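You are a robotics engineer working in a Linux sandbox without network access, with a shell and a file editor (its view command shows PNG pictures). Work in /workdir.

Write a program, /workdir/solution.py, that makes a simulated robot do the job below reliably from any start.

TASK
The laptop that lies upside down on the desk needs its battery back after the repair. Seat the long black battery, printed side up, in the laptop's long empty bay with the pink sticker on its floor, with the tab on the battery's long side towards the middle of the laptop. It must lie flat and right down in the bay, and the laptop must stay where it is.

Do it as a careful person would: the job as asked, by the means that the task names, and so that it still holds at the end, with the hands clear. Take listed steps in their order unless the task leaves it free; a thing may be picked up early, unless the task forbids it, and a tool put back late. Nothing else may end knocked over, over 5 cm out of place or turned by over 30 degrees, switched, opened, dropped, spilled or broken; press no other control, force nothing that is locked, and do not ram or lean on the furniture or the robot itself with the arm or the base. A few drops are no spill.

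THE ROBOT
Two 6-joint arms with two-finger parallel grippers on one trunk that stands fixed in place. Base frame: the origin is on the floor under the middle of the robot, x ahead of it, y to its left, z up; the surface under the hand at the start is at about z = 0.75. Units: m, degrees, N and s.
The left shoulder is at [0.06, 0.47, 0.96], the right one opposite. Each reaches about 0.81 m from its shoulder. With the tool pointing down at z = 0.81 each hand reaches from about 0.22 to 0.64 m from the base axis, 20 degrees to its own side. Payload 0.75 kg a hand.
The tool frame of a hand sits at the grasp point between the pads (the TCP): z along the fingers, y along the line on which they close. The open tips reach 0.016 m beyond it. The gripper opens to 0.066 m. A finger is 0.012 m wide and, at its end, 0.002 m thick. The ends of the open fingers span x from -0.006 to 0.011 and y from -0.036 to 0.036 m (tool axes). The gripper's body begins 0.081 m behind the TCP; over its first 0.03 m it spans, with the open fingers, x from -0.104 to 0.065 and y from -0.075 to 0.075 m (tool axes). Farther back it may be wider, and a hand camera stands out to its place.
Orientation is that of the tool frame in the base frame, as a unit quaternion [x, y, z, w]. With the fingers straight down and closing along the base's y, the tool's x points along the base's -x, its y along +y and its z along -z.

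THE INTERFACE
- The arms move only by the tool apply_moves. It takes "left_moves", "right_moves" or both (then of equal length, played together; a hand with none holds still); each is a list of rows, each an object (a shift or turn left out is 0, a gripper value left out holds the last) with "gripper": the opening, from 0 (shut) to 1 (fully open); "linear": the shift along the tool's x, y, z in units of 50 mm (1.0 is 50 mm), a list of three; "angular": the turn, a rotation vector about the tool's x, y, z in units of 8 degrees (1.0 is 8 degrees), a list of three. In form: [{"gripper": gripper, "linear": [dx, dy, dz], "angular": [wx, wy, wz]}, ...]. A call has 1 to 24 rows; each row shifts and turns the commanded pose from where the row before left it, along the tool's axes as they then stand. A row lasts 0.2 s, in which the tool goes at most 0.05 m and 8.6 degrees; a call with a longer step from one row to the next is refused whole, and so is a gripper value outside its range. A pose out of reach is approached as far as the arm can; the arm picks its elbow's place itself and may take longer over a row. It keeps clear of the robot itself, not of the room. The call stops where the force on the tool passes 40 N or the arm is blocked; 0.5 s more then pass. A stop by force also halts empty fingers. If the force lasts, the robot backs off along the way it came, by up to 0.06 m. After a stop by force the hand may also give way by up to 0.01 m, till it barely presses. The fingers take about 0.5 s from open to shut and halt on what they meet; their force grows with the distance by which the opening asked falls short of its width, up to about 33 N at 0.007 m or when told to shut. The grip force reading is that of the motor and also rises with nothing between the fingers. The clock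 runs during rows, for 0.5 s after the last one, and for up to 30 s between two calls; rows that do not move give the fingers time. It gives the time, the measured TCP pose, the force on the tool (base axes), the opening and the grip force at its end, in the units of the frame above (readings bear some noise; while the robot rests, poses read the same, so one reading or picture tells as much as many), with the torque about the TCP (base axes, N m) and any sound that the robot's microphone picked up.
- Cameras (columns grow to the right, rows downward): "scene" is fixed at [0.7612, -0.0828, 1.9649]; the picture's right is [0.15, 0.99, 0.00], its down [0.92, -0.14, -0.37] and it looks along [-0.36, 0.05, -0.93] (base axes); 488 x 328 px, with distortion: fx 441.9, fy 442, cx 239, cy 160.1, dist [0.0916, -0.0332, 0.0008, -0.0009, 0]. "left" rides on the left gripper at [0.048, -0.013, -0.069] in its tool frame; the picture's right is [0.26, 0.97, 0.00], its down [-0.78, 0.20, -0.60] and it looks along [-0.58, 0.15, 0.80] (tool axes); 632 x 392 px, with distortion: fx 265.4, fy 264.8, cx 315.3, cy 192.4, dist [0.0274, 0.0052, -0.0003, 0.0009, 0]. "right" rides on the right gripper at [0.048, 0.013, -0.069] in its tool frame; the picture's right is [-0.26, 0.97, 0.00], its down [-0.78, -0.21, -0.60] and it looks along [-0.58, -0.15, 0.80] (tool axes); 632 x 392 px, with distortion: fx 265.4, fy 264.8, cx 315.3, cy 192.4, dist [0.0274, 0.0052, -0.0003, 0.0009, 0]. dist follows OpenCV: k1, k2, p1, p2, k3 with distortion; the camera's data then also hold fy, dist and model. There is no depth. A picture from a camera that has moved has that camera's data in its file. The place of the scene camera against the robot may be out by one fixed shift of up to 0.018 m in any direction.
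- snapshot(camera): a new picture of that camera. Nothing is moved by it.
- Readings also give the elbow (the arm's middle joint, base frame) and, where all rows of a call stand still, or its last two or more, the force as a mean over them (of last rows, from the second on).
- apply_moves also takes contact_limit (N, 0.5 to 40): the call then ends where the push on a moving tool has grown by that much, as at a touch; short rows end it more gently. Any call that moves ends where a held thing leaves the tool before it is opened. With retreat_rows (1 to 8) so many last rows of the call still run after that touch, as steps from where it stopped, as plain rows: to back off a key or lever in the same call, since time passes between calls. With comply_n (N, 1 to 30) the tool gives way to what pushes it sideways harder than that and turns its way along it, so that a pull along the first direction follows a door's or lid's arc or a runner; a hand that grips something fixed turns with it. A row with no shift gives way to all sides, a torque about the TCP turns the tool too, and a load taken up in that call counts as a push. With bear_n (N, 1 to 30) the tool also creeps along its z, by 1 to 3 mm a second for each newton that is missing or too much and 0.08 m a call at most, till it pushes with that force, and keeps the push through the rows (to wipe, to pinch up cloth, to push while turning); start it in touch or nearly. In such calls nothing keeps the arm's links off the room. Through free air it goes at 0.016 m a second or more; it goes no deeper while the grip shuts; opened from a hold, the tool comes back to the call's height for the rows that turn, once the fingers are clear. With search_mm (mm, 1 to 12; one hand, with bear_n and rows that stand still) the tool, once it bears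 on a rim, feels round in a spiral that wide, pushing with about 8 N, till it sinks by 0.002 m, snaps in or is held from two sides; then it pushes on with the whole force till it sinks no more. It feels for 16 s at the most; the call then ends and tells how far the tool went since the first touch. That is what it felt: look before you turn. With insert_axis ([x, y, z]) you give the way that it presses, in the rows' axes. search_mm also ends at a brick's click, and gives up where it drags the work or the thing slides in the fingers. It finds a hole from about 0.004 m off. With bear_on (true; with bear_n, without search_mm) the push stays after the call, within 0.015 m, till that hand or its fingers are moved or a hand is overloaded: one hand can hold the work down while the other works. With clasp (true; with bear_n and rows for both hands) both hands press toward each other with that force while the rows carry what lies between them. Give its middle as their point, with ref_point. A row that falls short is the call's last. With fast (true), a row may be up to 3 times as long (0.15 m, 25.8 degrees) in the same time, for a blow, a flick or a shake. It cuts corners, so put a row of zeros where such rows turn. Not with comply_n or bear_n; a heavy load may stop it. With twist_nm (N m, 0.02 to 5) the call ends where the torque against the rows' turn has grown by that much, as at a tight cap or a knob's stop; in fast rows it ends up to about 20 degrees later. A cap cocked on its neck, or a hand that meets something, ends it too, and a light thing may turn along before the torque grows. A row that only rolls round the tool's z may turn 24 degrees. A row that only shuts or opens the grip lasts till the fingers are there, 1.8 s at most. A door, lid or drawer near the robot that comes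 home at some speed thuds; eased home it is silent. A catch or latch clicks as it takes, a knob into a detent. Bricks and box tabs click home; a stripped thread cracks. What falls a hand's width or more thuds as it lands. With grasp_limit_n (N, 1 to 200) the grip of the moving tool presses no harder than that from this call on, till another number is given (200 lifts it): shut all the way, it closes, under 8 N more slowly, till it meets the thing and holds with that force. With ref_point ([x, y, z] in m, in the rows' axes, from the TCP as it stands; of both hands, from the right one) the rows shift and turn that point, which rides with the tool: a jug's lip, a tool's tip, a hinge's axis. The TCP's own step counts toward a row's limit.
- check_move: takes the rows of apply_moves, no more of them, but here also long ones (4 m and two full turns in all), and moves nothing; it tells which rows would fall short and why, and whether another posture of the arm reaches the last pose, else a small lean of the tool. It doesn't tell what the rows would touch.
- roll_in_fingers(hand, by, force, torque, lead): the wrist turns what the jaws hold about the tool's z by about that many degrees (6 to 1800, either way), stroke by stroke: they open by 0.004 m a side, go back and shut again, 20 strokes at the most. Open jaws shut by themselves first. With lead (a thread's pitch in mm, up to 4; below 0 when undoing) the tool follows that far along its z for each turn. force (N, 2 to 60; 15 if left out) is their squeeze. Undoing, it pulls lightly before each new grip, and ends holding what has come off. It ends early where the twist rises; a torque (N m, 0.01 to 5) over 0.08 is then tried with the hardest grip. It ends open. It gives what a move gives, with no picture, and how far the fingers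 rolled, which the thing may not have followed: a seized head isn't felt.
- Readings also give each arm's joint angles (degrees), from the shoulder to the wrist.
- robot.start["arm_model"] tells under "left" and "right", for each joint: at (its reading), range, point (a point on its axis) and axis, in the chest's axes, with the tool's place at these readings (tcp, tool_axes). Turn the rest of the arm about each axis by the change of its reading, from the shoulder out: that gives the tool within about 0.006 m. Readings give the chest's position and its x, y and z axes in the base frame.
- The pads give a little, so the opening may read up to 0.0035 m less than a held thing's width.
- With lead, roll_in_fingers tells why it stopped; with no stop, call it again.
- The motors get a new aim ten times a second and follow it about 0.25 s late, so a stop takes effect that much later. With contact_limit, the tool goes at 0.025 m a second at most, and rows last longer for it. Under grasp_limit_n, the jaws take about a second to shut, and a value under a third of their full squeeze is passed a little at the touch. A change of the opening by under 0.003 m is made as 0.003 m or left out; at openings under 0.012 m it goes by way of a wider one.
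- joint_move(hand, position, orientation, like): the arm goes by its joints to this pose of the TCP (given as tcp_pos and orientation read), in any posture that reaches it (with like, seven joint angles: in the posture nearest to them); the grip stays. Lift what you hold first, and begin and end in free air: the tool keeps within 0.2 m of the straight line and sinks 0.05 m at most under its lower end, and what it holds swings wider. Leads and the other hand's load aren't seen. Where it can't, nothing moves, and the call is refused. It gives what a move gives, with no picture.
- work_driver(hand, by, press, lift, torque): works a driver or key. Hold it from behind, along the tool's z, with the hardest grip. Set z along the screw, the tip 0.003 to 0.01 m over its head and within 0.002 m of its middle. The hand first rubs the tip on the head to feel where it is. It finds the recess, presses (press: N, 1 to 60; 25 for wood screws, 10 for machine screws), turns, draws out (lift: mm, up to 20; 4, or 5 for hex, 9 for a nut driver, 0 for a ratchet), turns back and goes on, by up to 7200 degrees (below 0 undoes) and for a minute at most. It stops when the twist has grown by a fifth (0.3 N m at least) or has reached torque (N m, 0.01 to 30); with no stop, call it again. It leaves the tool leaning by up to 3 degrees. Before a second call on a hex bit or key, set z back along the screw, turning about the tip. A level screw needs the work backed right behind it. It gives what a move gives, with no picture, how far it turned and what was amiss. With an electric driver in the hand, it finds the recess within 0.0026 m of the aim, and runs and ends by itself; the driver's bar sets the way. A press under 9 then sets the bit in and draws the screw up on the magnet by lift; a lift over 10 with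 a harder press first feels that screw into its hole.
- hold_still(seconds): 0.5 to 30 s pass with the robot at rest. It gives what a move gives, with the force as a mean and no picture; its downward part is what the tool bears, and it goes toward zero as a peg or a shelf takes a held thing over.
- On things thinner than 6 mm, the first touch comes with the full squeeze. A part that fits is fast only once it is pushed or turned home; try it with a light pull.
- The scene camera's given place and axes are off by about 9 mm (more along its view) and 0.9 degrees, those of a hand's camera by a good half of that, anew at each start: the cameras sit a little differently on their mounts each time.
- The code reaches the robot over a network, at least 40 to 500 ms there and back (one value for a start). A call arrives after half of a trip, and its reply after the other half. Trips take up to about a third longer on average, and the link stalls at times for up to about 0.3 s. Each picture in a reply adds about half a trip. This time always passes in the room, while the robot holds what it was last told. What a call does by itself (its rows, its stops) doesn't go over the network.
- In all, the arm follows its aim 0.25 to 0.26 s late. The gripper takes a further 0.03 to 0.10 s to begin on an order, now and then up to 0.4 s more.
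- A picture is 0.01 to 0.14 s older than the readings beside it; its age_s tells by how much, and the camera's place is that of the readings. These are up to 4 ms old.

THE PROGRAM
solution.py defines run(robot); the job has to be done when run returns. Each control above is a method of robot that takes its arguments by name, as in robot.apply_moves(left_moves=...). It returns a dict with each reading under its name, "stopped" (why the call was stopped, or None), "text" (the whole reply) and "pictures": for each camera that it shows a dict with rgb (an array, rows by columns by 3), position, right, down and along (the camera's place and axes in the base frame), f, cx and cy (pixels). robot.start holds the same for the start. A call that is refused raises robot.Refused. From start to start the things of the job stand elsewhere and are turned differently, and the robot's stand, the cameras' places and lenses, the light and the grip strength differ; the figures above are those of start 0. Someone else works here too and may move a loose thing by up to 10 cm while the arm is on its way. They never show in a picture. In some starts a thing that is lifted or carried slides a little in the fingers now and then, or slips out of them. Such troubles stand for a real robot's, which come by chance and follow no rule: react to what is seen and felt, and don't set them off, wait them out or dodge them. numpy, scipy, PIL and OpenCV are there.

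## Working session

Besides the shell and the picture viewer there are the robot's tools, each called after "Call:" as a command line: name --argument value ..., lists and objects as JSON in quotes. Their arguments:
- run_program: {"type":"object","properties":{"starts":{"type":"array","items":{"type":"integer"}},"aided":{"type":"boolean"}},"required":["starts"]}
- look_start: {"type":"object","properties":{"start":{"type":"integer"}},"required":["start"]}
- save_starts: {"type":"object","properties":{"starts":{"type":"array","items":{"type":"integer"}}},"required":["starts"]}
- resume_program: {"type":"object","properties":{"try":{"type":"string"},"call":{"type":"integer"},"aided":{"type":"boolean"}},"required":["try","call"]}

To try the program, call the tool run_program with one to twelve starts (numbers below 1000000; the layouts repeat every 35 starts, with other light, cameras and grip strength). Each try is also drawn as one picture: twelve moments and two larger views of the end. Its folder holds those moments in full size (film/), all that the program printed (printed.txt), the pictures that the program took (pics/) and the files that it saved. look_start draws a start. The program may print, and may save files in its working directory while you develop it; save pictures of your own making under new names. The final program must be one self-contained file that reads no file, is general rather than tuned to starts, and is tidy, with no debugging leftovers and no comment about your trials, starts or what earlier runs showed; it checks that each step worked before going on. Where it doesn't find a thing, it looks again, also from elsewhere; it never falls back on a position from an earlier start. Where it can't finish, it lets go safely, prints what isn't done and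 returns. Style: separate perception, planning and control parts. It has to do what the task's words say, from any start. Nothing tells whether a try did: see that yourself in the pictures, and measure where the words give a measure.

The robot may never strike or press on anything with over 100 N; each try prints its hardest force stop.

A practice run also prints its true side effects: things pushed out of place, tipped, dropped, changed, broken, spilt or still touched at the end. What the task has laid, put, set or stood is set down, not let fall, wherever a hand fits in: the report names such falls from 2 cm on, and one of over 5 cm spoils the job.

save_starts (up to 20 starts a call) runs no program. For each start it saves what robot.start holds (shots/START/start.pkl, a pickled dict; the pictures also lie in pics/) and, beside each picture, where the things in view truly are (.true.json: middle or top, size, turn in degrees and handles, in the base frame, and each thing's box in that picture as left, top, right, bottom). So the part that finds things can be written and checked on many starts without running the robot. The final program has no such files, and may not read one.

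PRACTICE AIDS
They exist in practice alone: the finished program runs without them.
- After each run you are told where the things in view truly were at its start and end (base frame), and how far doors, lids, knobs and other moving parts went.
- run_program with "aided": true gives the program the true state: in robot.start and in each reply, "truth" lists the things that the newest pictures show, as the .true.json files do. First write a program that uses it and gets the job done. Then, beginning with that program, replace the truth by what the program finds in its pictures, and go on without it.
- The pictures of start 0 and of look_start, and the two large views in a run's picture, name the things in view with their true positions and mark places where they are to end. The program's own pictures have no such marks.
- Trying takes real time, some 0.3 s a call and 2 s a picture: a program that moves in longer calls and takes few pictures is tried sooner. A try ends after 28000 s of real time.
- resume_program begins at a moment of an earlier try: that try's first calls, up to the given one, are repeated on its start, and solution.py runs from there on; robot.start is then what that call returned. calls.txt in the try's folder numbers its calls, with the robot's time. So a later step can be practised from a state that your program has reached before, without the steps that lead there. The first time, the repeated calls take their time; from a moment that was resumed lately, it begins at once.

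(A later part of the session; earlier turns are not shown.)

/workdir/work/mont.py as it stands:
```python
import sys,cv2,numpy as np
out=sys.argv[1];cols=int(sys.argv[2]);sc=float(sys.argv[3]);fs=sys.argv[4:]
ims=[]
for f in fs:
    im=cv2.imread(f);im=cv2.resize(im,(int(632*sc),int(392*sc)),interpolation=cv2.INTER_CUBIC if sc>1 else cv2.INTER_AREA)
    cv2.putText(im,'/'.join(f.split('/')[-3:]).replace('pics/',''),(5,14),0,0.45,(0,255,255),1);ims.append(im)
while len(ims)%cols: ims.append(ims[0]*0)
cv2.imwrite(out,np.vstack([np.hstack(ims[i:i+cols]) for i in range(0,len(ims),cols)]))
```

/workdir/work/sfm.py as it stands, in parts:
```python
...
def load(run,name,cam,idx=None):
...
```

```bash
cd /workdir && cat runs/011_start11/dev.txt | cut -c1-220
```

```text
== find_laptop
 #1 r to [ 329.9 -432.4  990. ] miss [ 0.7  3.   4.6  1.1 -1.3  0.1] F [12.3, 2.0, 3.9] lag [-0.6  1.2] [-0.1 -0.   0.6 -0.3 -0.3] t 3.9
 #2 l to [512.5 205.7 895.7] miss [-5.4 -0.1 -2.3 -0.   0.6  0.2] F [-18.4, 9.8, 0.4] lag [-0.9  1.8] [ 0.1  0.8  0.2 -0.2  0.2] t 7.8
   truth [('battery', [0.575, -0.114, 0.759], 33.0, 0), ('laptop', [0.57, 0.217, 0.771], -90.0, 0)]
     fit L (107, 0.8, array([-3.2, -2.5,  0.5, -0.2,  0.7,  1.8]))
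== find_battery
 #4 l to [330.1 432.4 990. ] miss [ 4.3 -2.   8.1 -0.8 -1.8 -0.7] F [13.4, -3.0, 1.5] lag [-0.9  1.3] [ 0.   0.3  0.6 -0.3 -0.4] t 15.1
 #5 r to [ 562.7 -127.1  881.1] miss [-3.8 -2.7 -3.2 -0.6  0.7 -0.7] F [-25.7, -17.9, -3.1] lag [-0.8  1.2] [-0.   0.7  0.4 -0.2  0.3] t 18.4
   truth [('battery', [0.575, -0.114, 0.759], 33.0, 0)]
     fit B (38, 1.0, array([-0.7,  1.1, -0.5, -0.1,  4.1,  0.5]))
 #6 bat True [ 577.  -115.6  768. ] 124.5 0.0 misread [0.7 3.3 2.4] mount [ -3.   -1.2 -10.8]
== relay
== choose_spot
 #7 r to [383.   -9.5 882.7] miss [ 2.6 -0.9 -0.3 -0.3 -0.2  0.7] F [-18.5, -27.9, -2.7] lag [-0.6  1.2] [-0.1  0.3  0.2  0.  -0.3] t 24.3
   truth [('battery', [0.575, -0.114, 0.759], 33.0, 0), ('laptop', [0.57, 0.217, 0.771], -90.0, 0)]
   BARE True [377.3  -5.4 768. ]
== pick_up
 #9 r to [ 573.9 -111.1  880.6] miss [-3.8  3.4 -2.5 -0.2  0.9 -0.3] F [-26.7, -20.8, -2.2] lag [-0.2  1.2] [ 0.1 -0.3  0.3  0.8  0.1] t 29.9
   truth [('battery', [0.575, -0.114, 0.759], 33.0, 0)]
     fit B (29, 0.97, array([-0.4, -1. ,  0.4, -0.1,  0.1, -0.1]))
 #10 bat True [ 577.8 -115.3  768. ] 124.4 0.0 misread [0.3 3.3 2.5] mount [ -3.   -1.2 -10.8]
 #11 r to [ 574.7 -110.8  815.6] miss [ 1.9  2.2  5.8  0.7 -0.6  0.2] F [6.5, 5.4, 5.1] lag [-0.4  1.2] [ 0.1 -0.5  0.5  0.6 -0.1] t 32.5
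   truth [('battery', [0.575, -0.114, 0.759], 33.0, 0)]
     fit B (56, 0.98, array([ 0. ,  0.6,  0.3, -0.1, -0.1,  0.4]))
 #12 bat True [ 577.2 -115.8  768. ] 124.8 0.0 misread [0.  3.2 2.5] mount [ -3.   -1.2 -10.8]
 #13 r to [ 574.1 -111.2  790.6] miss [0.9 1.1 1.1 0.1 0.1 0. ] F [-0.7, -0.1, 5.6] lag [-0.2  1.2] [ 0.1 -1.   0.6  0.9 -0.2] t 35.0
   truth [('battery', [0.575, -0.114, 0.759], 33.0, 0)]
     fit B (90, 0.96, array([ 0.2, -0.3, -0.2, -0.1, -0.1,  0.1]))
 #14 bat True [ 577.3 -115.5  768. ] 125.0 0.0 misread [0.2 3.1 2.5] mount [ -3.   -1.2 -10.8]
 #15 r to [ 574.2 -111.   770.6] miss [ 0.5  0.7  1.6  0.2 -0.1 -0.1] F [4.7, 3.8, 4.1] lag [-0.3  1.2] [ 0.1 -1.   0.7  0.9 -0.2] t 37.4
   truth [('battery', [0.575, -0.114, 0.759], 33.0, 0)]
     fit B (119, 0.83, array([ 0.1,  0.2,  0.1,  0. , -0. ,  0.1]))
 #16 bat True [ 577.1 -115.5  768. ] 125.1 0.0 misread [0.1 3.  2.5] mount [ -3.   -1.2 -10.8]
 #17 grip 0 0.056 21.6
 #18 r to [ 575.4 -110.6  816.7] miss [ -4.4  -5.1 -22.3  -1.3   1.5   0.1] F [-3.5, -1.6, -12.8] lag [-0.3  2.1] [ 0.1 -0.5  0.5  0.6 -0.2] t 42.2
 #19 r to [ 575.4 -110.6  816.7] miss [-0.8 -2.6 -8.8 -0.7  0.8 -0. ] F [17.7, 13.3, -10.2] lag [-0.3  2.7] [ 0.  -0.8  0.5  0.9 -0.2] t 43.8
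 #20 r to [ 575.4 -110.6  816.7] miss [ 1.7 -0.5 -0.6 -0.1 -0.2 -0.1] F [29.8, 21.5, -8.5] lag [-0.3  2.9] [-0.  -1.1  0.4  0.9 -0.1] t 44.8
   truth [('battery', [0.578, -0.115, 0.805], 33.0, 1)]
     fit B (123, 0.85, array([ 0.5, -0.3,  0.7, -1. ,  0.3, -0.1]))
 #21 held [-3.8  0.  -0.8  0.3 14.1 -0.1] 0.056
== lay_down
 #22 r to [371.8  -4.7 816. ] miss [ 3.5  0.1  5.1  0.4 -0.7 -0.5] F [15.5, 22.3, -9.6] lag [-0.3  2.6] [-0.1 -1.   0.1  0.7  0.1] t 50.2
   truth [('battery', [0.376, -0.008, 0.812], 89.0, 1), ('laptop', [0.57, 0.217, 0.771], -90.0, 0)]
     fit B (121, 0.84, array([ 0. ,  0. , -0. ,  0. , -0.1,  0. ]))
 #23 held [-3.8  0.  -0.8  0.2 14.1 -0.1] 0.056
 #24 r to [371.8  -4.7 779. ] miss [ 1.8 -1.   2.6  0.1 -0.7 -0. ] F [2.9, 4.4, 2.2] lag [-0.6  2.6] [-0.2 -0.8 -0.2  0.5  0.2] t 53.1
 #25 r to [371.8  -4.7 768. ] miss [-1.3 -0.8  0.1 -0.   0.2  0.3] F [-4.5, -8.0, 4.8] lag [-0.6  2.6] [-0.2 -0.8 -0.2  0.5  0.2] t 54.8
 #26 grip 1 0.0658 0.1
 #27 r to [369.8  -5.8 860. ] miss [-2.4 -0.1 -0.9  0.   0.3  0.4] F [-1.9, -1.9, -9.3] lag [-0.6  2.5] [-0.1 -0.6 -0.   0.4  0. ] t 58.6
== find_battery
 #28 r to [ 329.9 -432.4  990. ] miss [-0.8  2.6  6.1  1.3 -1.9  0.7] F [13.5, 2.8, 1.7] lag [-0.6  1.7] [-0.2 -0.3  0.6 -0.  -0.7] t 62.1
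 #29 l to [371.7  -1.2 882.7] miss [ 2.5  3.8 -3.7  0.6 -0.1  0.3] F [-14.8, 23.1, -1.7] lag [-0.9  1.3] [-0.1  0.7  0.3 -0.5 -0.4] t 66.8
   truth [('battery', [0.372, -0.008, 0.759], 89.0, 0), ('laptop', [0.57, 0.217, 0.771], -90.0, 0)]
     fit B (37, 1.0, array([-2.1, -0.7,  2.7, -0.4, -0.5, -0.7]))
 #30 bat True [380.5  -5.4 768. ] -178.9 0.0 misread [-2.9 -0.2 -1.2] mount [-0.  -1.2  5.7]
== pick_up
 #31 l to [374.9  -1.2 817.7] miss [ 0.9 -2.3  2.7  0.2 -0.6  0.4] F [2.6, -3.6, 5.0] lag [-0.6  1.3] [ 0.  -0.1 -0.1 -0.   0.1] t 69.6
   truth [('battery', [0.372, -0.008, 0.759], 89.0, 0), ('laptop', [0.57, 0.217, 0.771], -90.0, 0)]
     fit B (61, 1.0, array([ 1.4,  0.3,  0. , -0. ,  0.9, -0. ]))
 #32 bat True [378.3  -5.8 768. ] -178.9 0.0 misread [-2.9 -0.3 -0.4] mount [-0.  -1.2  5.7]
 #33 l to [372.7  -1.6 792.7] miss [ 2.3 -0.   2.   0.1  0.   0.4] F [1.9, -2.6, 5.1] lag [-0.4  1.3] [-0.1 -0.7 -0.1  0.5  0.3] t 72.1
 #34 l to [372.7  -1.6 792.7] miss [ 0.6  0.6 -2.4  0.2  0.1  0.1] F [7.8, -12.2, -4.5] lag [-0.4  1.6] [-0.1 -0.9 -0.1  0.5  0.3] t 73.2
   truth [('battery', [0.372, -0.008, 0.759], 89.0, 0), ('laptop', [0.57, 0.217, 0.771], -90.0, 0)]
     fit B (81, 0.96, array([-0.4, -0.2, -0.2,  0.1, -0.1, -0. ]))
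 #35 bat True [378.7  -5.5 768. ] -179.0 0.0 misread [-2.7 -0.2 -0.4] mount [-0.  -1.2  5.7]
 #36 l to [373.1  -1.3 772.7] miss [-0.7 -0.2  0.6 -0.   0.2 -0.4] F [0.4, 0.2, 4.8] lag [-0.5  1.6] [-0.1 -0.9  0.   0.6 -0. ] t 75.4
   truth [('battery', [0.372, -0.008, 0.759], 89.0, 0), ('laptop', [0.57, 0.217, 0.771], -90.0, 0)]
     fit B (100, 0.91, array([ 0.2,  0.2,  0.2, -0.1,  0. , -0. ]))
 #37 bat True [378.5  -5.8 768. ] -179.0 0.0 misread [-2.9 -0.3 -0.4] mount [-0.  -1.2  5.7]
 #38 grip 0 0.056 22.1
 #39 l to [372.6  -1.  816.8] miss [ -3.2   3.9 -12.9   1.3   0.7  -0. ] F [2.4, -1.4, -12.4] lag [-0.5  2.2] [-0.1 -0.5 -0.   0.5  0.1] t 80.1
 #40 l to [372.6  -1.  816.8] miss [-1.4  1.5 -6.3  0.7  0.3 -0. ] F [5.5, -8.7, -11.2] lag [-0.5  2.5] [-0.  -0.6 -0.1  0.6  0.1] t 81.3
 #41 l to [372.6  -1.  816.8] miss [ 0.2 -1.   1.9 -0.3 -0.2  0. ] F [16.4, -24.2, -7.7] lag [-0.5  2.4] [-0.  -0.5 -0.1  0.5  0.2] t 82.5
   truth [('battery', [0.372, -0.009, 0.807], 89.0, 1), ('laptop', [0.57, 0.217, 0.771], -90.0, 0)]
     fit B (103, 0.92, array([ 0.7,  0.1,  0.4,  0.6, -0.1, -0.1]))
 #42 held [ 1.2 -0.  -1.3  0.4  0.7 -0.4] 0.056
== hook_in
 #45 l to [481.7 172.4 816.4] miss [ 0.2 -2.2  2.9 -0.5  0.1 -0. ] F [12.2, -8.2, -10.0] lag [-0.5  2.3] [-0.  -0.7  0.2  0.6 -0. ] t 98.4
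   truth [('battery', [0.482, 0.174, 0.809], -90.0, 1), ('laptop', [0.57, 0.217, 0.771], -90.0, 0)]
     fit B (107, 0.96, array([ 0. , -0. ,  0. , -0. , -0.1, -0. ]))
 #46 held [ 1.2 -0.  -1.3  0.3  0.7 -0.4] 0.056
     fit L (66, 0.89, array([-1.2,  0.3, -2. , -0.4,  0.5,  0.1]))
   BAY True [479.3 178.5 781. ] 1.9 ENTRY [ -2.4  -3.   15.5  -0.4 -10.6  -0.4] [ 4.6  3.2 18.8 20.3]
 #47 l to [481.3 173.  811. ] miss [-2.2  0.1 -1.  -0.1  0.1 -0.2] F [-17.7, 11.9, 0.2] lag [-0.6  2.3] [ 0.  -0.2  0.3  0.4 -0.1] t 104.7
   truth [('battery', [0.476, 0.178, 0.797], -90.0, 10), ('laptop', [0.57, 0.217, 0.771], -90.0, 0)]
     fit B (105, 0.94, array([-0.,  0.,  0.,  0.,  0., -0.]))
 #48 held [ 1.2 -0.  -1.3  0.3  0.7 -0.4] 0.056
     fit L (72, 0.84, array([ 0.1, -0.5,  0. ,  1. , -0.4,  0.1]))
   BAY True [479.3 177.5 781. ] 2.0 ENTRY [-3.6  1.   4.9 -1.1  0.4 -0.5] [3.4 0.4 3.2 7.5]
 #49 l to [481.3 172.  807.5] miss [-0.4  1.8 -0.6 -0.3  0.5  0.3] F [-21.3, 14.3, -1.4] lag [-0.7  2.3] [-0.2 -0.1  0.6  0.4 -0.3] t 107.6
   truth [('battery', [0.478, 0.178, 0.794], -90.0, 10), ('laptop', [0.57, 0.217, 0.771], -90.0, 0)]
     fit B (105, 0.94, array([ 0.,  0.,  0., -0., -0.,  0.]))
 #50 held [ 1.2 -0.  -1.3  0.3  0.7 -0.4] 0.056
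     fit L (67, 0.8, array([ 0.1,  0.1, -0.1, -0. , -0.1, -0. ]))
   BAY True [479.3 177.6 781. ] 2.0 ENTRY [-1.2  0.9  1.7 -0.4  0.5  0.2] [1.5 0.9 1.1 2.4]
 #51 l to [481.3 172.1 798.5] miss [ 2.4 -0.6  3.4 -0.4 -0.3  0.1] F [0.0, 1.3, 2.5] lag [-0.7  2.3] [-0.2 -0.1  0.6  0.4 -0.3] t 110.6
   truth [('battery', [0.481, 0.176, 0.789], -90.0, 9), ('laptop', [0.57, 0.217, 0.771], -90.0, 0)]
     fit B (106, 0.95, array([-0.,  0., -0., -0., -0., -0.]))
 #52 held [ 1.2 -0.  -1.3  0.3  0.7 -0.4] 0.056
     fit L (58, 0.79, array([-0.1,  0.2,  0.1, -0.4,  0.1, -0.1]))
   BAY True [479.2 177.9 781. ] 1.9 ENTRY [ 2.1 -1.2 -2.9 -0.2 -0.5  0.1] [ 1.8  1.2 -3.4 -2.8]
 #53 l to [481.2 172.5 798.5] miss [ 0.9 -0.3  0.6  0.2 -0.2  0.1] F [5.1, -3.4, 1.8] lag [-0.7  2.3] [-0.2 -0.1  0.6  0.4 -0.3] t 113.2
   truth [('battery', [0.48, 0.177, 0.786], -90.0, 9), ('laptop', [0.57, 0.217, 0.771], -90.0, 0)]
     fit B (106, 0.95, array([ 0., -0., -0., -0.,  0., -0.]))
 #54 held [ 1.2 -0.  -1.3  0.3  0.7 -0.4] 0.056
     fit L (70, 0.84, array([ 0.2, -0.3, -0.2,  0.4, -0.2,  0.1]))
   BAY True [479.3 177.5 781. ] 2.0 ENTRY [ 1.2 -0.2 -5.3 -0.4 -0.1 -0.1] [ 0.4  0.4 -6.2 -4.6]
 #55 grip 1 0.0652 0.0
== push_home
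 #56 l to [480.8 172.  821. ] miss [ 1.  -0.5  1.  -0.3 -0.2 -0.1] F [8.1, -4.8, -8.3] lag [-0.7  2.2] [-0.2 -0.1  0.6  0.3 -0.4] t 118.3 tips [-0.4 -2.8 25. ]
 #57 l to [477.9 203.9 819.2] miss [ 1.3 -3.9  5.  -0.5 -0.3 -0.2] F [17.7, -12.3, -5.3] lag [-0.7  2.1] [-0.1 -0.5  0.8  0.5 -0.5] t 121.0 tips [ 0.8 25.9 27. ]
   truth [('battery', [0.479, 0.177, 0.78], -90.0, 10), ('laptop', [0.57, 0.217, 0.771], -90.0, 0)]
     fit B (83, 1.0, array([ 1.4,  0.2, -6.9, -0.5,  0. , -0. ]))
     fit L (86, 0.88, array([-0.1,  0.3,  1.2, -0.5,  0.8, -0.1]))
   BAY True [479.8 178.2 781. ] 1.9
 #58 bat True [476.  177.7 788.9] 2.0 9.2 misread [-1.6 -0.3 -1.1] mount [-0.  -1.2  5.7]
   INSPECT [-3.8 -0.4  7.9 -0.4  9.1  0.1] [ -5.6  -6.9 -12.7 -14.1]
== nudge
 #59 l to [479.  204.6 810.2] miss [-0.2 -1.   1.   0.3 -0.2 -0.1] F [1.0, -1.8, 6.1] lag [-0.7  2.1] [ 0.1 -0.6  0.6  0.6 -0.3] t 123.9 tips [-0.1 29.1 14. ]
 #60 l to [479.  204.6 803.7] miss [-0.9 -0.7 -0.4  0.1 -0.2 -0.1] F [2.1, -3.0, 5.0] lag [-0.7  2.1] [ 0.2 -0.4  0.4  0.4 -0.2] t 125.5 tips [-0.8 29.4  6.1]
 #61 l to [493.4 205.1 802.7] miss [-5.3  0.6 -3.5  0.3  0.7 -0.1] F [-20.1, 10.7, 3.4] lag [-0.7  2.1] [ 0.2 -0.4  0.4  0.4 -0.2] t 128.4 tips [ 9.  30.9  2. ]
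 #62 l to [484.4 204.8 805.2] miss [ 2.8  1.7  3.9 -0.3  0.   0. ] F [19.6, -11.0, -6.4] lag [-0.7  2.1] [ 0.2 -0.4  0.4  0.4 -0.2] t 129.7 tips [ 8.3 31.5 11.9]
 #63 l to [487.2 206.5 821. ] miss [-1.5  1.7  0.5  0.1  0.2 -0. ] F [1.2, -1.9, -8.3] lag [-0.7  1.9] [ 0.1 -0.1  0.5  0.4 -0.3] t 131.1 tips [ 6.8 33.3 24.3]
 #64 l to [478.4 204.6 819.2] miss [ 3.7  1.5  3.4 -0.6  0.1  0.2] F [19.8, -11.6, -5.6] lag [-0.7  1.9] [-0.2 -0.5  0.8  0.7 -0.7] t 132.2 tips [ 3.2 31.2 25.3]
   truth [('battery', [0.482, 0.177, 0.779], -89.0, 9), ('laptop', [0.57, 0.217, 0.771], -90.0, 0)]
     fit B (74, 0.97, array([ 3. , -0.5,  0.4,  0. , -0.5,  0.7]))
     fit L (67, 0.85, array([ 0.7, -0.2, -0.7, -0.2, -0.3,  0. ]))
   BAY True [480.2 178.1 781. ] 2.0
 #65 bat True [478.8 177.4 789.6] 2.6 8.9 misread [-0.8 -0.2 -0.8] mount [-0.  -1.2  5.7]
   INSPECT [-1.4 -0.7  8.6 -0.1  8.9  0.7] [ -5.5  -5.8 -12.5 -12.8]
== nudge
 #66 l to [481.5 204.6 810.2] miss [-1.1  0.7 -0.8  0.1  0.5 -0. ] F [-6.2, 4.0, 4.4] lag [-0.7  1.9] [-0.3 -0.5  0.9  0.9 -0.8] t 135.2 tips [ 1.  30.8 12.2]
 #67 l to [481.5 204.6 803.7] miss [ 0.4 -0.1  1.  -0.2 -0.3  0.2] F [3.2, -1.6, 6.0] lag [-0.8  1.9] [-0.3 -0.4  0.9  0.8 -0.7] t 136.4 tips [ 2.6 29.9  7.5]
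 #68 l to [496.8 205.1 802.7] miss [-5.1 -2.  -4.1  0.2  0.2 -0. ] F [-18.7, 10.1, 2.9] lag [-0.8  1.9] [-0.3 -0.4  0.9  0.8 -0.7] t 139.5 tips [12.2 28.2  1.4]
   NOTE heard: click
 #69 l to [484.8 204.7 805.2] miss [ 1.7 -1.   0.8 -0.  -0.1 -0. ] F [19.9, -11.3, -5.9] lag [-0.8  1.9] [-0.3 -0.4  0.9  0.8 -0.7] t 141.1 tips [ 7.2 29.   8.8]
 #70 l to [486.5 203.7 821. ] miss [-1.5  0.9 -2.5  0.1 -0.1  0. ] F [2.2, -1.6, -9.3] lag [-0.8  1.9] [-0.2  0.   0.9  0.4 -0.6] t 142.7 tips [ 5.7 29.9 21.3]
 #71 l to [478.8 204.5 819.2] miss [ 2.9 -1.3  3.1  0.1 -0.4 -0. ] F [18.9, -11.6, -4.0] lag [-0.8  1.9] [-0.2 -0.5  0.7  0.7 -0.5] t 143.8 tips [ 2.4 28.6 25.1]
   truth [('battery', [0.486, 0.176, 0.775], -90.0, 0), ('laptop', [0.57, 0.217, 0.771], -90.0, 0)]
     fit B (76, 1.0, array([ 3. , -0.5, -4.4, -0.1, -8.8, -0.7]))
     fit L (63, 0.83, array([-0.3,  0.2,  0.2,  0. ,  0.1, -0.1]))
   BAY True [480.  178.3 781. ] 1.9
 #72 bat True [481.2 177.  784.5] 1.9 0.2 misread [-1.1 -0.2 -0.9] mount [-0.  -1.2  5.7]
   INSPECT [ 1.2 -1.3  3.5 -0.2  0.1  0. ] [-14.  -14.8 -14.1 -14.9]
== press
 #73 grip 0 0.0 17.4
 #74 l to [481.8 158.1 807.8] miss [-0.9  2.6 -3.9  0.4  0.2  0.2] F [-16.9, 12.8, 1.9] lag [-0.7  1.9] [-0.3 -0.2  0.6  0.5 -0.4] t 149.7 tips [  0.3 -13.9   6.8]
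 #75 l to [481.8 158.1 807.8] miss [ 0.6  1.1 -0.7  0.2  0.2  0.1] F [2.2, -1.2, -8.3] lag [-0.7  2. ] [-0.3 -0.3  0.5  0.6 -0.4] t 150.8 tips [  1.7 -15.5   9.9]
 #76 l to [481.8 158.1 793.8] miss [ 1.7 -1.   6.5  0.1 -0.1  0.1] F [0.0, 1.5, 15.5] lag [-0.7  2. ] [-0.3 -0.3  0.5  0.6 -0.4] t 152.9 tips [  2.8 -17.6   3.1]
 #77 l to [483.5 157.1 821. ] miss [-1.1 -1.2 -1.4 -0.   0.2 -0. ] F [0.8, 1.0, -9.1] lag [-0.7  2.1] [-0.2 -0.3  0.6  0.6 -0.3] t 154.7 tips [  1.6 -18.8  22.4]
 #78 grip 1 0.0658 0.1
 #79 l to [478.6 204.6 819.2] miss [ 1.  -3.9  2.9 -0.3 -0.3  0.1] F [18.7, -12.7, -5.3] lag [-0.7  2.1] [-0.1 -0.7  0.6  0.8 -0.1] t 158.5 tips [ 0.4 25.9 24.9]
   truth [('battery', [0.486, 0.176, 0.775], -90.0, 0), ('laptop', [0.57, 0.217, 0.771], -90.0, 0)]
     fit B (77, 0.99, array([ 0.2, -0.2, -0.1, -0.1, -0.1, -0. ]))
     fit L (62, 0.87, array([ 0.2, -0.1, -0.1,  0. , -0. ,  0. ]))
   BAY True [480.2 178.1 781. ] 1.9
 #80 bat True [481.4 176.8 784.5] 1.9 0.3 misread [-1.  -0.2 -0.9] mount [-0.  -1.2  5.7]
   INSPECT [ 1.1 -1.4  3.5 -0.3  0.  -0. ] [-13.9 -15.1 -13.9 -15.1]
 #81 l to [478.9 200.7 860. ] miss [-1.   1.2 -2.6 -0.1 -0.   0.1] F [0.6, 0.3, -9.5] lag [-0.7  2.1] [-0.1 -0.2  0.7  0.3 -0.1] t 161.4
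 #82 l to [330.1 432.4 990. ] miss [ 2.  -1.   6.6 -0.6 -1.5 -0.5] F [13.6, -1.6, 2.0] lag [-0.7  1.5] [-0.2 -0.5  0.9  0.2 -0.5] t 166.0
```

```bash
cd /workdir && ls runs/011_start11 runs/011_start11/film; cat runs/011_start11/printed.txt; ls runs/011_start11/pics | tail -5; grep -v "fit \|truth" runs/011_start0/dev.txt | cut -c1-200
```

```text
runs/011_start11:
calls.txt
dev.txt
film
film.png
pics
printed.txt
rec.pkl
solution.py
state.pkl

runs/011_start11/film:
00_0s.png
01_15s.png
02_30s.png
03_50s.png
04_62s.png
05_73s.png
06_89s.png
07_105s.png
08_117s.png
09_139s.png
10_155s.png
11_166s.png
The battery is seated in its bay.
084_left.png
092_left.json
092_left.png
102_left.json
102_left.png
== find_laptop
 #1 r to [ 330.  -432.4  990. ] miss [-0.6  1.   6.4  0.7 -1.   0. ] F [11.3, 2.2, 2.6] lag [-0.6  1.1] [-0.1 -0.1  0.3  0.1 -0.2] t 2.7
 #2 l to [476.5 169.7 895.7] miss [-4.3 -0.1 -1.5  0.2  0.7  0.1] F [-16.0, 10.5, -0.6] lag [-0.7  1.8] [0.1 0.3 0.1 0.2 0.1] t 6.1
== find_battery
 #4 l to [330.  432.4 990. ] miss [ 3.1 -1.9  6.8 -0.8 -2.1 -0.5] F [12.0, -3.1, 1.7] lag [-0.7  1.1] [ 0.1  0.1  0.4 -0.3 -0.3] t 12.7
 #5 r to [ 461.4 -146.   882.7] miss [-0.9 -2.5 -4.1 -0.5  0.   0.2] F [-14.3, -12.2, -1.2] lag [-0.6  1.1] [-0.1  0.3  0.1 -0.1 -0.2] t 15.7
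 #6 bat True [ 447.8 -170.4  768. ] 29.5 0.0 misread [-0.9  1.4  1.1] mount [ 0.6  5.7 -5.4]
== relay
== choose_spot
 #7 r to [327.1 -13.  882.7] miss [ 1.2 -2.  -2.5 -0.4 -0.3 -0.1] F [-10.4, -18.0, -0.9] lag [-0.5  1.1] [-0.1  0.6 -0.2 -0.3 -0.1] t 18.8
   BARE True [321.7  -8.6 768. ]
== pick_up
 #9 r to [ 454.7 -171.4  880.2] miss [-0.5  3.7 -1.4 -0.2  0.1 -0.5] F [16.3, 13.4, -1.9] lag [-0.5  1.5] [ 0.1  0.1 -0.3 -0.   0.4] t 21.3
 #10 bat True [ 448.2 -169.8  768. ] 29.6 0.0 misread [-1.   1.6  0.9] mount [ 0.6  5.7 -5.1]
 #11 r to [ 455.1 -170.9  815.2] miss [ 1.1  1.3  3.   0.2 -0.2 -0. ] F [2.6, 3.0, 5.2] lag [-0.6  1.5] [ 0.1 -0.1 -0.2  0.1  0.4] t 23.3
 #12 bat True [ 447.9 -169.3  768. ] 29.9 0.0 misread [-0.9  1.5  0.8] mount [ 0.6  5.7 -5.1]
 #13 r to [ 454.9 -170.3  790.2] miss [ 1.1 -0.1  1.5 -0.   0.1  0.1] F [2.9, 2.6, 4.1] lag [-0.6  1.5] [ 0.1 -0.3 -0.2  0.4  0.3] t 25.2
 #14 bat True [ 447.7 -169.2  768. ] 30.0 0.0 misread [-0.7  1.2  1. ] mount [ 0.6  5.7 -5.1]
 #15 r to [ 454.7 -170.1  770.2] miss [ 0.2 -0.8  0.8 -0.1  0.   0.1] F [2.7, 1.8, 5.3] lag [-0.7  1.5] [ 0.  -0.3 -0.2  0.5  0.2] t 26.9
 #16 bat True [ 447.8 -168.7  768. ] 30.1 0.0 misread [-0.5  1.4  0.7] mount [ 0.6  5.7 -5.1]
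 #17 grip 0 0.0559 33.0
 #18 r to [ 454.8 -171.   815.6] miss [-2.6 -1.9 -7.  -0.2  0.6 -0.1] F [-0.1, 0.1, -11.2] lag [-0.7  1.8] [-0.  -0.  -0.1  0.2  0.2] t 30.7
 #19 r to [ 454.8 -171.   815.6] miss [-1.  -0.8 -2.5  0.1  0.3 -0.1] F [5.1, 4.9, -10.1] lag [-0.7  1.9] [-0.1  0.2  0.1  0.1  0.1] t 31.5
 #20 held [ 0.4 -0.  -3.   0.3  0.1  0.1] 0.0559
== lay_down
 #21 r to [327.1 -13.4 814.7] miss [ 1.9 -1.4 -2.  -0.4 -0.1  0.1] F [-10.0, -18.3, -1.4] lag [-0.5  1.9] [-0.2  0.1 -0.1  0.1  0. ] t 36.1
 #22 held [ 0.4 -0.  -3.   0.3  0.   0.1] 0.0559
 #23 r to [327.1 -13.3 777.7] miss [ 2.4  2.   3.4  0.2 -0.4  0.1] F [2.2, 2.6, 1.9] lag [-0.5  1.9] [-0.2 -0.4 -0.3  0.4  0. ] t 38.1
 #24 r to [327.1 -13.3 766.7] miss [ 1.6  0.8  4.7  0.2 -0.4  0.1] F [6.1, 8.7, 12.1] lag [-0.5  1.9] [-0.2 -0.4 -0.3  0.4  0. ] t 39.5
 #25 grip 1 0.0659 0.0
 #26 r to [328.7 -12.7 860. ] miss [-0.7 -2.  -4.9 -0.2 -0.1 -0.3] F [0.4, -0.3, -6.9] lag [-0.5  1.9] [-0.1  0.2 -0.4 -0.1  0.3] t 43.2
== find_battery
 #27 r to [ 330.  -432.4  990. ] miss [-0.1  3.6  6.6  1.1 -1.7 -0. ] F [9.2, 2.8, -0.9] lag [-0.5  1. ] [-0.1  0.2  0.1 -0.4  0.2] t 47.6
 #28 l to [327.1 -13.  882.7] miss [ 1.8  3.9 -1.2  0.9 -0.3  0.9] F [-11.0, 22.2, -1.5] lag [-0.7  1.1] [ 0.   0.3 -0.  -0.1  0.2] t 51.1
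 #29 bat True [330.8  -7.4 768. ] -1.5 0.0 misread [ 2.2 -2.8  2.1] mount [ 0.6 -3.3  6.6]
== pick_up
 #30 l to [336.2 -11.9 817.7] miss [ 0.5 -2.3  3.1  0.1 -0.3 -0.2] F [0.9, -2.6, 4.5] lag [-0.5  1.1] [ 0.1 -0.4 -0.2  0.5  0.2] t 53.2
 #31 bat True [329.   -6.9 768. ] -2.0 0.0 misread [ 2.4 -2.7  2.6] mount [ 0.6 -3.3  6.6]
 #32 l to [334.3 -11.4 792.7] miss [ 1.7 -0.1  0.9  0.1  0.   0. ] F [2.0, -2.4, 5.4] lag [-0.3  1.1] [ 0.1 -0.8 -0.2  0.8  0.1] t 55.0
 #33 bat True [328.7  -6.5 768. ] -2.3 0.0 misread [ 2.7 -2.7  2.5] mount [ 0.6 -3.3  6.6]
 #34 l to [334.  -11.1 792.7] miss [ 0.   3.3 -7.   0.4  0.2  0.1] F [9.7, -17.7, -4.8] lag [-0.3  1.3] [-0.  -0.3 -0.2  0.4  0.1] t 56.5
 #35 l to [334.  -11.1 792.7] miss [-0.7  2.6 -5.   0.5  0.2 -0. ] F [-2.2, 4.5, -6.0] lag [-0.3  1.5] [-0.1 -0.1 -0.3  0.3  0.1] t 57.4
 #36 l to [334.  -11.1 792.7] miss [-0.2  0.9 -2.6  0.3  0.1 -0. ] F [-1.1, 5.8, -6.3] lag [-0.3  1.7] [-0.1 -0.1 -0.3  0.3  0.1] t 58.2
 #37 bat True [328.4  -6.6 768. ] -2.3 0.0 misread [ 2.5 -2.7  2.4] mount [ 0.6 -3.3  6.6]
 #38 l to [333.7 -11.2 792.7] miss [ 0.1 -0.2 -0.4  0.2 -0.1  0. ] F [-1.6, 4.8, -6.3] lag [-0.3  1.8] [-0.  -0.3 -0.4  0.5  0.2] t 59.6
 #39 bat True [328.7  -6.8 768. ] -2.3 0.0 misread [ 2.3 -2.6  2.4] mount [ 0.6 -3.3  6.6]
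 #40 l to [334.  -11.3 772.7] miss [ 0.3 -1.5  4.3 -0.3 -0.2 -0. ] F [2.2, -3.0, 5.1] lag [-0.6  1.8] [-0.  -0.4 -0.4  0.6  0.1] t 61.0
 #41 l to [334.  -11.3 772.7] miss [-0.8 -1.   0.2 -0.2 -0.  -0. ] F [0.5, -1.9, 4.6] lag [-0.6  1.8] [ 0.1 -0.4 -0.4  0.5  0.2] t 61.9
 #42 bat True [328.5  -6.5 768. ] -2.4 0.0 misread [ 2.2 -2.6  2.5] mount [ 0.6 -3.3  6.6]
 #43 grip 0 0.0559 33.2
 #44 l to [333.2 -12.2 817.8] miss [-1.6  2.5 -7.2  0.3  0.4  0.1] F [0.2, -1.0, -12.5] lag [-0.6  2. ] [ 0.   0.2 -0.2  0.   0.2] t 65.4
 #45 l to [333.2 -12.2 817.8] miss [-0.2  0.2 -0.5  0.1  0.2  0.1] F [-0.6, 0.4, -10.1] lag [-0.6  2.1] [ 0.   0.  -0.2  0.2  0.2] t 66.2
 #46 held [ 0.7  0.3 -0.2 -0.   0.1  0.1] 0.0559
== hook_in
   STOPPED stopped in row 6 (left hand): the held thing left the tool; the commanded pose is now the measured one
   NOTE stopped in row 6 (left hand): the held thing left the tool; the commanded pose is now the measured one
!! SETBACK the battery slipped out of the fingers
== recover
 #48 grip 1 0.0659 0.0
 #49 l to [378.7  44.1 860. ] miss [-0.9  1.  -0.2 -0.2 -0.2  0.3] F [0.9, -0.5, -7.7] lag [-0.6  1.5] [ 0.   0.5 -0.  -0.4  0.2] t 71.6
== find_battery
 #50 l to [379.1  44.6 936.5] miss [-0.8 -0.6 -0.3  0.1 -0.1 -0.2] F [0.5, -1.8, -7.4] lag [-0.6  1.6] [ 0.1  0.5 -0.1 -0.4  0.2] t 72.8
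 #51 bat True [342.   29.2 768. ] 11.3 0.0 misread [ 2.4 -2.7  2.2] mount [ 0.6 -3.3  6.6]
== pick_up
 #52 l to [348.2  26.  882.7] miss [ 2.9 -0.7  6.9 -0.3 -0.5 -0.1] F [1.1, -2.1, 5.1] lag [-0.8  1.6] [ 0.   0.1 -0.3 -0.1  0. ] t 74.9
 #53 bat True [341.5  28.9 768. ] 10.8 0.0 misread [ 2.2 -2.8  2.5] mount [ 0.6 -3.3  6.6]
 #54 l to [347.7  25.7 817.7] miss [ 1.  -0.2  3.1 -0.3 -0.1  0.3] F [2.5, -2.2, 4.7] lag [-1.   1.6] [-0.   0.1 -0.2 -0.1  0.1] t 77.1
 #55 bat True [341.5  29.2 768. ] 10.2 0.0 misread [ 2.2 -2.5  2. ] mount [ 0.6 -3.3  6.6]
 #56 l to [347.6  25.9 792.7] miss [ 0.3 -1.1  1.3 -0.1 -0.3  0. ] F [1.6, -3.3, 4.7] lag [-1.1  1.6] [ 0.   0.  -0.3 -0.1  0.3] t 78.8
 #57 bat True [340.5  29.3 768. ] 10.0 0.0 misread [ 2.3 -2.6  2.4] mount [ 0.6 -3.3  6.6]
 #58 l to [346.6  26.  772.7] miss [ 0.7  0.3 -0.7  0.1  0.1  0.1] F [2.0, -3.4, 4.2] lag [-0.9  1.6] [-0.  -0.1 -0.3  0.   0.3] t 80.5
 #59 bat True [340.8  29.4 768. ] 9.9 0.0 misread [ 1.9 -2.7  2.4] mount [ 0.6 -3.3  6.6]
 #60 grip 0 0.0559 32.9
 #61 l to [346.9  26.2 816.5] miss [-2.4  2.7 -3.8  0.6  0.3  0.3] F [1.7, -1.4, -11.5] lag [-0.9  1.6] [ 0.   0.3 -0.3 -0.   0.5] t 84.0
 #62 held [-0.5  0.2 -1.6 -0.  -0.2  0.4] 0.0559
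== hook_in
 #63 l to [433.1 126.  816.1] miss [-0.4 -2.6  2.2 -0.4  0.  -0. ] F [14.3, -14.6, -10.2] lag [-0.9  1.5] [ 0.1  0.1 -0.1  0.   0.5] t 87.0
 #64 held [-0.4  0.4  4.4  0.8 -0.1  0.4] 0.0559
   BAY True [433.5 129.8 781. ] -1.2 ENTRY [-1.3 -2.3  6.  -0.8 -9.8  0.4] [ 3.9  2.4  8.3 11.1]
 #65 l to [435.7 125.9 813.2] miss [-1.9 -0.1 -1.8 -0.4  0.1 -0.4] F [-17.8, 15.3, -1.3] lag [-1.1  1.5] [ 0.1  0.6  0.1 -0.4  0.1] t 92.2
 #66 held [-0.4  0.4  4.4  0.8 -0.1  0.4] 0.0559
   BAY True [433.4 130.6 781. ] -1.0 ENTRY [-1.  -0.6  1.6 -1.   0.2 -0.9] [ 2.1  1.3 -0.4  3.7]
 #67 l to [435.6 126.7 813.2] miss [ 0.6  0.9 -0.1 -0.1  0.1  0. ] F [-14.0, 12.3, -0.4] lag [-1.2  1.5] [ 0.   0.7  0.2 -0.5  0. ] t 94.3
 #68 held [-0.4  0.4  4.4  0.8 -0.1  0.4] 0.0559
   BAY True [433.4 130.9 781. ] -1.0 ENTRY [ 1.2  1.1  2.4 -0.   0.1  0. ] [1.6 1.1 2.1 2.1]
 #69 l to [435.6 127.  804.2] miss [ 1.   0.3  1.4 -0.1  0.1  0. ] F [-6.4, 5.8, 2.1] lag [-1.2  1.5] [ 0.   0.7  0.2 -0.5  0. ] t 96.4
 #70 held [-0.4  0.4  4.4  0.8 -0.1  0.4] 0.0559
   BAY True [433.5 130.7 781. ] -1.0 ENTRY [ 2.9  0.6 -5.1 -0.   0.1  0.1] [ 2.2  0.6 -5.6 -5.5]
 #71 grip 1 0.0659 0.0
== push_home
 #72 l to [436.5 126.5 821. ] miss [-0.2 -0.8 -1.1  0.1  0.1 -0.1] F [-0.5, -1.0, -9.2] lag [-1.2  1.7] [ 0.1  0.6  0.2 -0.4  0. ] t 99.7 tips [ 0.3 -1.3 22.9]
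 #73 l to [433.4 157.1 819.2] miss [ 0.9 -2.7  5.2 -0.4  0.  -0.2] F [14.4, -13.6, -4.8] lag [-1.2  1.6] [ 0.1  0.1  0.4 -0.  -0.2] t 101.9 tips [ 0.4 27.2 27.1]
   BAY True [432.6 129.9 781. ] -1.4
 #74 bat True [430.3 130.1 789.3] -1.0 9.1 misread [ 0.7 -3.5  1.4] mount [ 0.6 -3.3  6.6]
   INSPECT [-2.2  0.2  8.3 -0.2  9.1  0.3] [ -5.6  -6.2 -12.7 -13.4]
== nudge
 #75 l to [434.7 156.2 810.2] miss [-0.4 -0.3 -1.5  0.4 -0.1  0.2] F [-2.0, 0.9, 5.4] lag [-1.   1.6] [0.2 0.  0.2 0.1 0.1] t 104.2 tips [ 1.1 29.8 11.5]
 #76 l to [434.7 156.2 803.7] miss [-0.3 -0.4  0.5  0.3 -0.3  0.2] F [0.9, -1.5, 5.1] lag [-1.   1.6] [ 0.3  0.  -0.1  0.1  0.5] t 105.2 tips [ 1.3 29.7  7. ]
   NOTE heard: click
 #77 l to [447.7 155.9 802.7] miss [-3.9  0.8 -4.4  0.1  0.4 -0. ] F [-15.8, 11.4, 1.4] lag [-1.   1.6] [ 0.3  0.  -0.1  0.1  0.5] t 107.4 tips [10.5 30.7  1.1]
 #78 l to [438.7 156.1 805.2] miss [ 2.9  0.6  1.5 -0.6 -0.1 -0.1] F [15.3, -11.7, -7.0] lag [-1.   1.6] [ 0.3  0.  -0.1  0.1  0.5] t 108.6 tips [ 8.4 30.5  9.4]
 #79 l to [441.6 156.7 821. ] miss [-0.2  0.2 -0.6 -0.4 -0.1  0. ] F [4.5, -4.7, -7.4] lag [-1.   1.4] [ 0.3  0.3  0.1 -0.3  0.4] t 109.8 tips [ 8.3 30.6 23.1]
 #80 l to [432.7 156.3 819.2] miss [ 3.5 -0.5  2.8 -0.8 -0.1 -0.2] F [14.2, -11.5, -6.6] lag [-1.   1.4] [ 0.   0.1  0.4 -0.4 -0.1] t 110.6 tips [ 3.1 29.4 24.7]
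   BAY True [432.6 129.5 781. ] -1.4
 #81 bat True [433.7 129.4 784.7] -1.4 0.5 misread [ 1.3 -3.7  1.4] mount [ 0.6 -3.3  6.6]
   INSPECT [ 1.1 -0.1  3.7 -0.5  0.1 -0. ] [-13.4 -15.1 -13.5 -15.2]
== press
 #82 grip 0 0.0 26.0
 #83 l to [432.8  93.9 808.1] miss [-0.9  3.6 -2.6  0.5  0.2 -0.3] F [-13.7, 15.8, 2.1] lag [-1.   1.4] [-0.1  0.5  0.3 -0.4 -0.3] t 116.4 tips [  0.  -28.3   8.4]
 #84 l to [432.8  93.9 808.1] miss [-0.1  0.8  0.7  0.2  0.1  0.2] F [-8.6, 10.1, -2.2] lag [-1.   1.4] [-0.1  0.4  0.2 -0.3 -0.3] t 117.2 tips [  0.9 -31.2  11.7]
 #85 l to [432.8  93.9 794.1] miss [ 0.1 -0.2  5.7  0.3  0.   0.2] F [-7.9, 9.5, 11.0] lag [-1.   1.4] [-0.1  0.4  0.2 -0.3 -0.3] t 119.1 tips [  1.1 -32.1   2.7]
 #86 l to [432.9  93.7 821. ] miss [-0.8  0.6 -2.7  0.2  0.1  0.1] F [0.5, 0.1, -8.2] lag [-1.   1.5] [-0.   0.6  0.2 -0.3 -0.1] t 120.5 tips [  0.3 -31.5  21.2]
 #87 grip 1 0.0659 0.0
 #88 l to [432.7 155.9 819.2] miss [ 0.9 -3.4  4.3 -0.1 -0.1  0.2] F [14.5, -14.0, -4.5] lag [-1.   1.5] [ 0.1 -0.   0.2  0.2  0.1] t 124.1 tips [ 0.4 26.6 26.3]
   BAY True [433.  129.9 781. ] -1.4
 #89 bat True [434.1 129.6 784.5] -1.4 0.4 misread [ 0.9 -3.6  1.4] mount [ 0.6 -3.3  6.6]
   INSPECT [ 1.1 -0.3  3.5 -0.4  0.1  0. ] [-13.7 -15.3 -13.8 -15.3]
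 #90 l to [434.7 152.9 860. ] miss [-1.2  0.6 -2.   0.2  0.1 -0. ] F [0.3, 0.5, -8.9] lag [-1.   1.5] [0.1 0.2 0.2 0.  0.1] t 126.3
 #91 l to [330.  432.4 990. ] miss [ 1.8 -0.2  5.3 -1.  -1.3 -0.5] F [12.3, -2.6, 1.4] lag [-1.   0.9] [-0.2  0.1  0.6 -0.2 -0.7] t 130.9
```

```bash
cd /workdir && ls shots/11 shots/11/pics; python3 -c "
import json,glob
for f in sorted(glob.glob('shots/11/pics/*scene*.true.json')+glob.glob('shots/11/*scene*.true.json')):
    print(f); 
    for t in json.load(open(f)): print(t)
" | cut -c1-500; ls runs/011_start11/pics | head -60; tail -5 runs/011_start11/calls.txt | cut -c1-300
```

```text
shots/11:
pics
start.pkl

shots/11/pics:
000_left.json
000_left.png
000_left.true.json
000_right.json
000_right.png
000_right.true.json
000_scene.json
000_scene.png
000_scene.true.json
shots/11/pics/000_scene.true.json
time_s
things
000_left.json
000_left.png
000_right.json
000_right.png
000_scene.json
000_scene.png
004_left.json
004_left.png
008_right.json
008_right.png
011_right.json
011_right.png
014_right.json
014_right.png
016_right.json
016_right.png
019_right.json
019_right.png
021_right.json
021_right.png
027_right.json
027_right.png
030_right.json
030_right.png
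039_left.json
039_left.png
042_left.json
042_left.png
046_left.json
046_left.png
048_left.json
048_left.png
054_left.json
054_left.png
060_left.json
060_left.png
063_left.json
063_left.png
065_left.json
065_left.png
068_left.json
068_left.png
070_left.json
070_left.png
075_left.json
075_left.png
084_left.json
084_left.png
092_left.json
092_left.png
102_left.json
102_left.png
78 156.4 s apply_moves
79 158.5 s apply_moves
80 158.9 s snapshot
81 161.4 s apply_moves
82 166.0 s apply_moves
```

View /workdir/runs/011_start11/film.png

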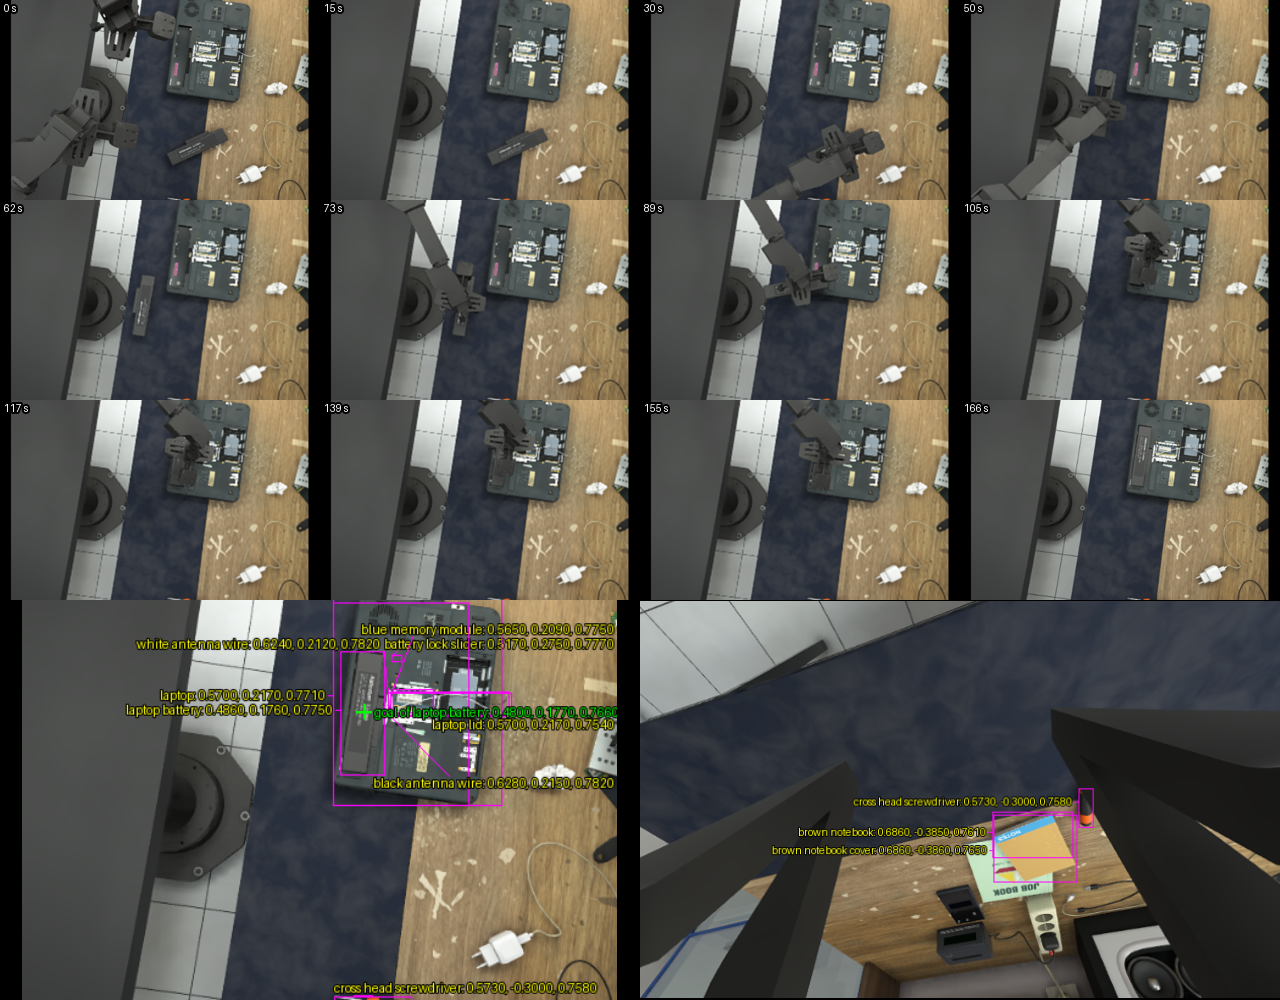

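```bash
cd /workdir && python3 -c "
import json
d=json.load(open('shots/11/pics/000_scene.true.json'))
for t in d['things']: print(json.dumps(t)[:420])
"; ls runs/011_start0/pics | tail -3; python3 work/mont.py work/tmp.png 2 1.0 runs/011_start11/pics/102_left.png runs/011_start0/pics/$(ls runs/011_start0/pics | grep left.png | tail -1) runs/011_start11/pics/075_left.png runs/011_start11/pics/084_left.png; cat work/lib.py
```

```text
{"name": "laptop battery", "centre": [0.575, -0.114, 0.759], "size": [0.209, 0.056, 0.018], "yaw": 33.0, "tilt": 0, "foot_top_z": [0.75, 0.768], "box": [255, 209, 357, 272]}
{"name": "battery bay", "top": [0.48, 0.177, 0.766], "size": [0.212, 0.047], "yaw": -90.0}
{"name": "battery lock slider", "centre": [0.511, 0.275, 0.777], "moves": "slides", "axis": [1.0, 0.0, 0.0], "now": 0.0, "shut_open": [0.0, 0.006], "box": [293, 45, 308, 50]}
{"name": "blue memory module", "centre": [0.565, 0.209, 0.775], "size": [0.03, 0.068, 0.003], "yaw": -90.0, "tilt": 0, "foot_top_z": [0.773, 0.776], "box": [304, 73, 337, 92]}
{"name": "laptop", "centre": [0.57, 0.217, 0.771], "size": [0.34, 0.245, 0.024], "yaw": -90.0, "tilt": 0, "foot_top_z": [0.759, 0.784], "box": [255, -9, 393, 168]}
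{"name": "laptop lid", "centre": [0.57, 0.217, 0.754], "handles": [[0.693, 0.217, 0.755]], "moves": "turns", "axis": [0.0, 1.0, 0.0], "pivot": [0.448, 0.217, 0.76], "now": -0.0, "shut_open": [0.0, 130.0], "box": [255, 2, 366, 168]}
{"name": "white antenna wire", "centre": [0.624, 0.212, 0.782], "corners": [[0.728, 0.217, 0.78], [0.728, 0.217, 0.78], [0.524, 0.177, 0.782], [0.524, 0.177, 0.782]], "top_z": 0.783, "box": [300, 76, 401, 94]}
{"name": "black antenna wire", "centre": [0.628, 0.215, 0.782], "corners": [[0.717, 0.229, 0.78], [0.721, 0.246, 0.778], [0.528, 0.176, 0.782], [0.528, 0.176, 0.782]], "top_z": 0.783, "box": [302, 75, 399, 95]}
100_left.png
110_left.json
110_left.png
import glob
_ns={}
exec(compile(''.join(open(f).read() for f in sorted(glob.glob('/workdir/src/*.py'))),'/workdir/work/all.py','exec'),globals())
open('/workdir/work/all.py','w').write(''.join(open(f).read() for f in sorted(glob.glob('/workdir/src/*.py'))))
import pickle,json,time
np.set_printoptions(precision=2,suppress=True,linewidth=200)
def tool_of(r,c): return pose(r[c+'_tcp_pos'],Rotation.from_quat(r[c+'_orientation']).as_matrix())
def tw(T):
    d=difference(T,np.eye(4));return np.r_[d[:3]*1e3,np.degrees(d[3:])]
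def rec_view(r):
    n,side,rgb,lens,dist,P,mount,op=r
    v=View(dict(rgb=rgb,f=lens[0,0],fy=lens[1,1],cx=lens[0,2],cy=lens[1,2],dist=dist,right=P[:3,0],down=P[:3,1],along=P[:3,2],position=P[:3,3]))
    hide_fingers(v,mount,op,5); return v
def overlay(v,model,T,reach=3):
    pts,pix,w,tried=match_patches(v,model,T,reach)
    im=cv2.resize((255*(v.rgb/255.)**0.6).astype(np.uint8),None,fx=2,fy=2,interpolation=cv2.INTER_CUBIC)
    im[cv2.resize(v.clear,None,fx=2,fy=2,interpolation=cv2.INTER_NEAREST)==0]//=2
    pr=v.project(transform(T,pts))
    for a,b,ww in zip(pr,pix,w):
        e=np.linalg.norm(ww@(a-b))
        cv2.circle(im,tuple(int(2*x) for x in a),3,(0,255,0) if e<0.5 else (255,0,0),-1)
        cv2.line(im,tuple(int(2*x) for x in a),tuple(int(2*x) for x in a+8*(b-a)),(255,255,0),1)
    return im
```

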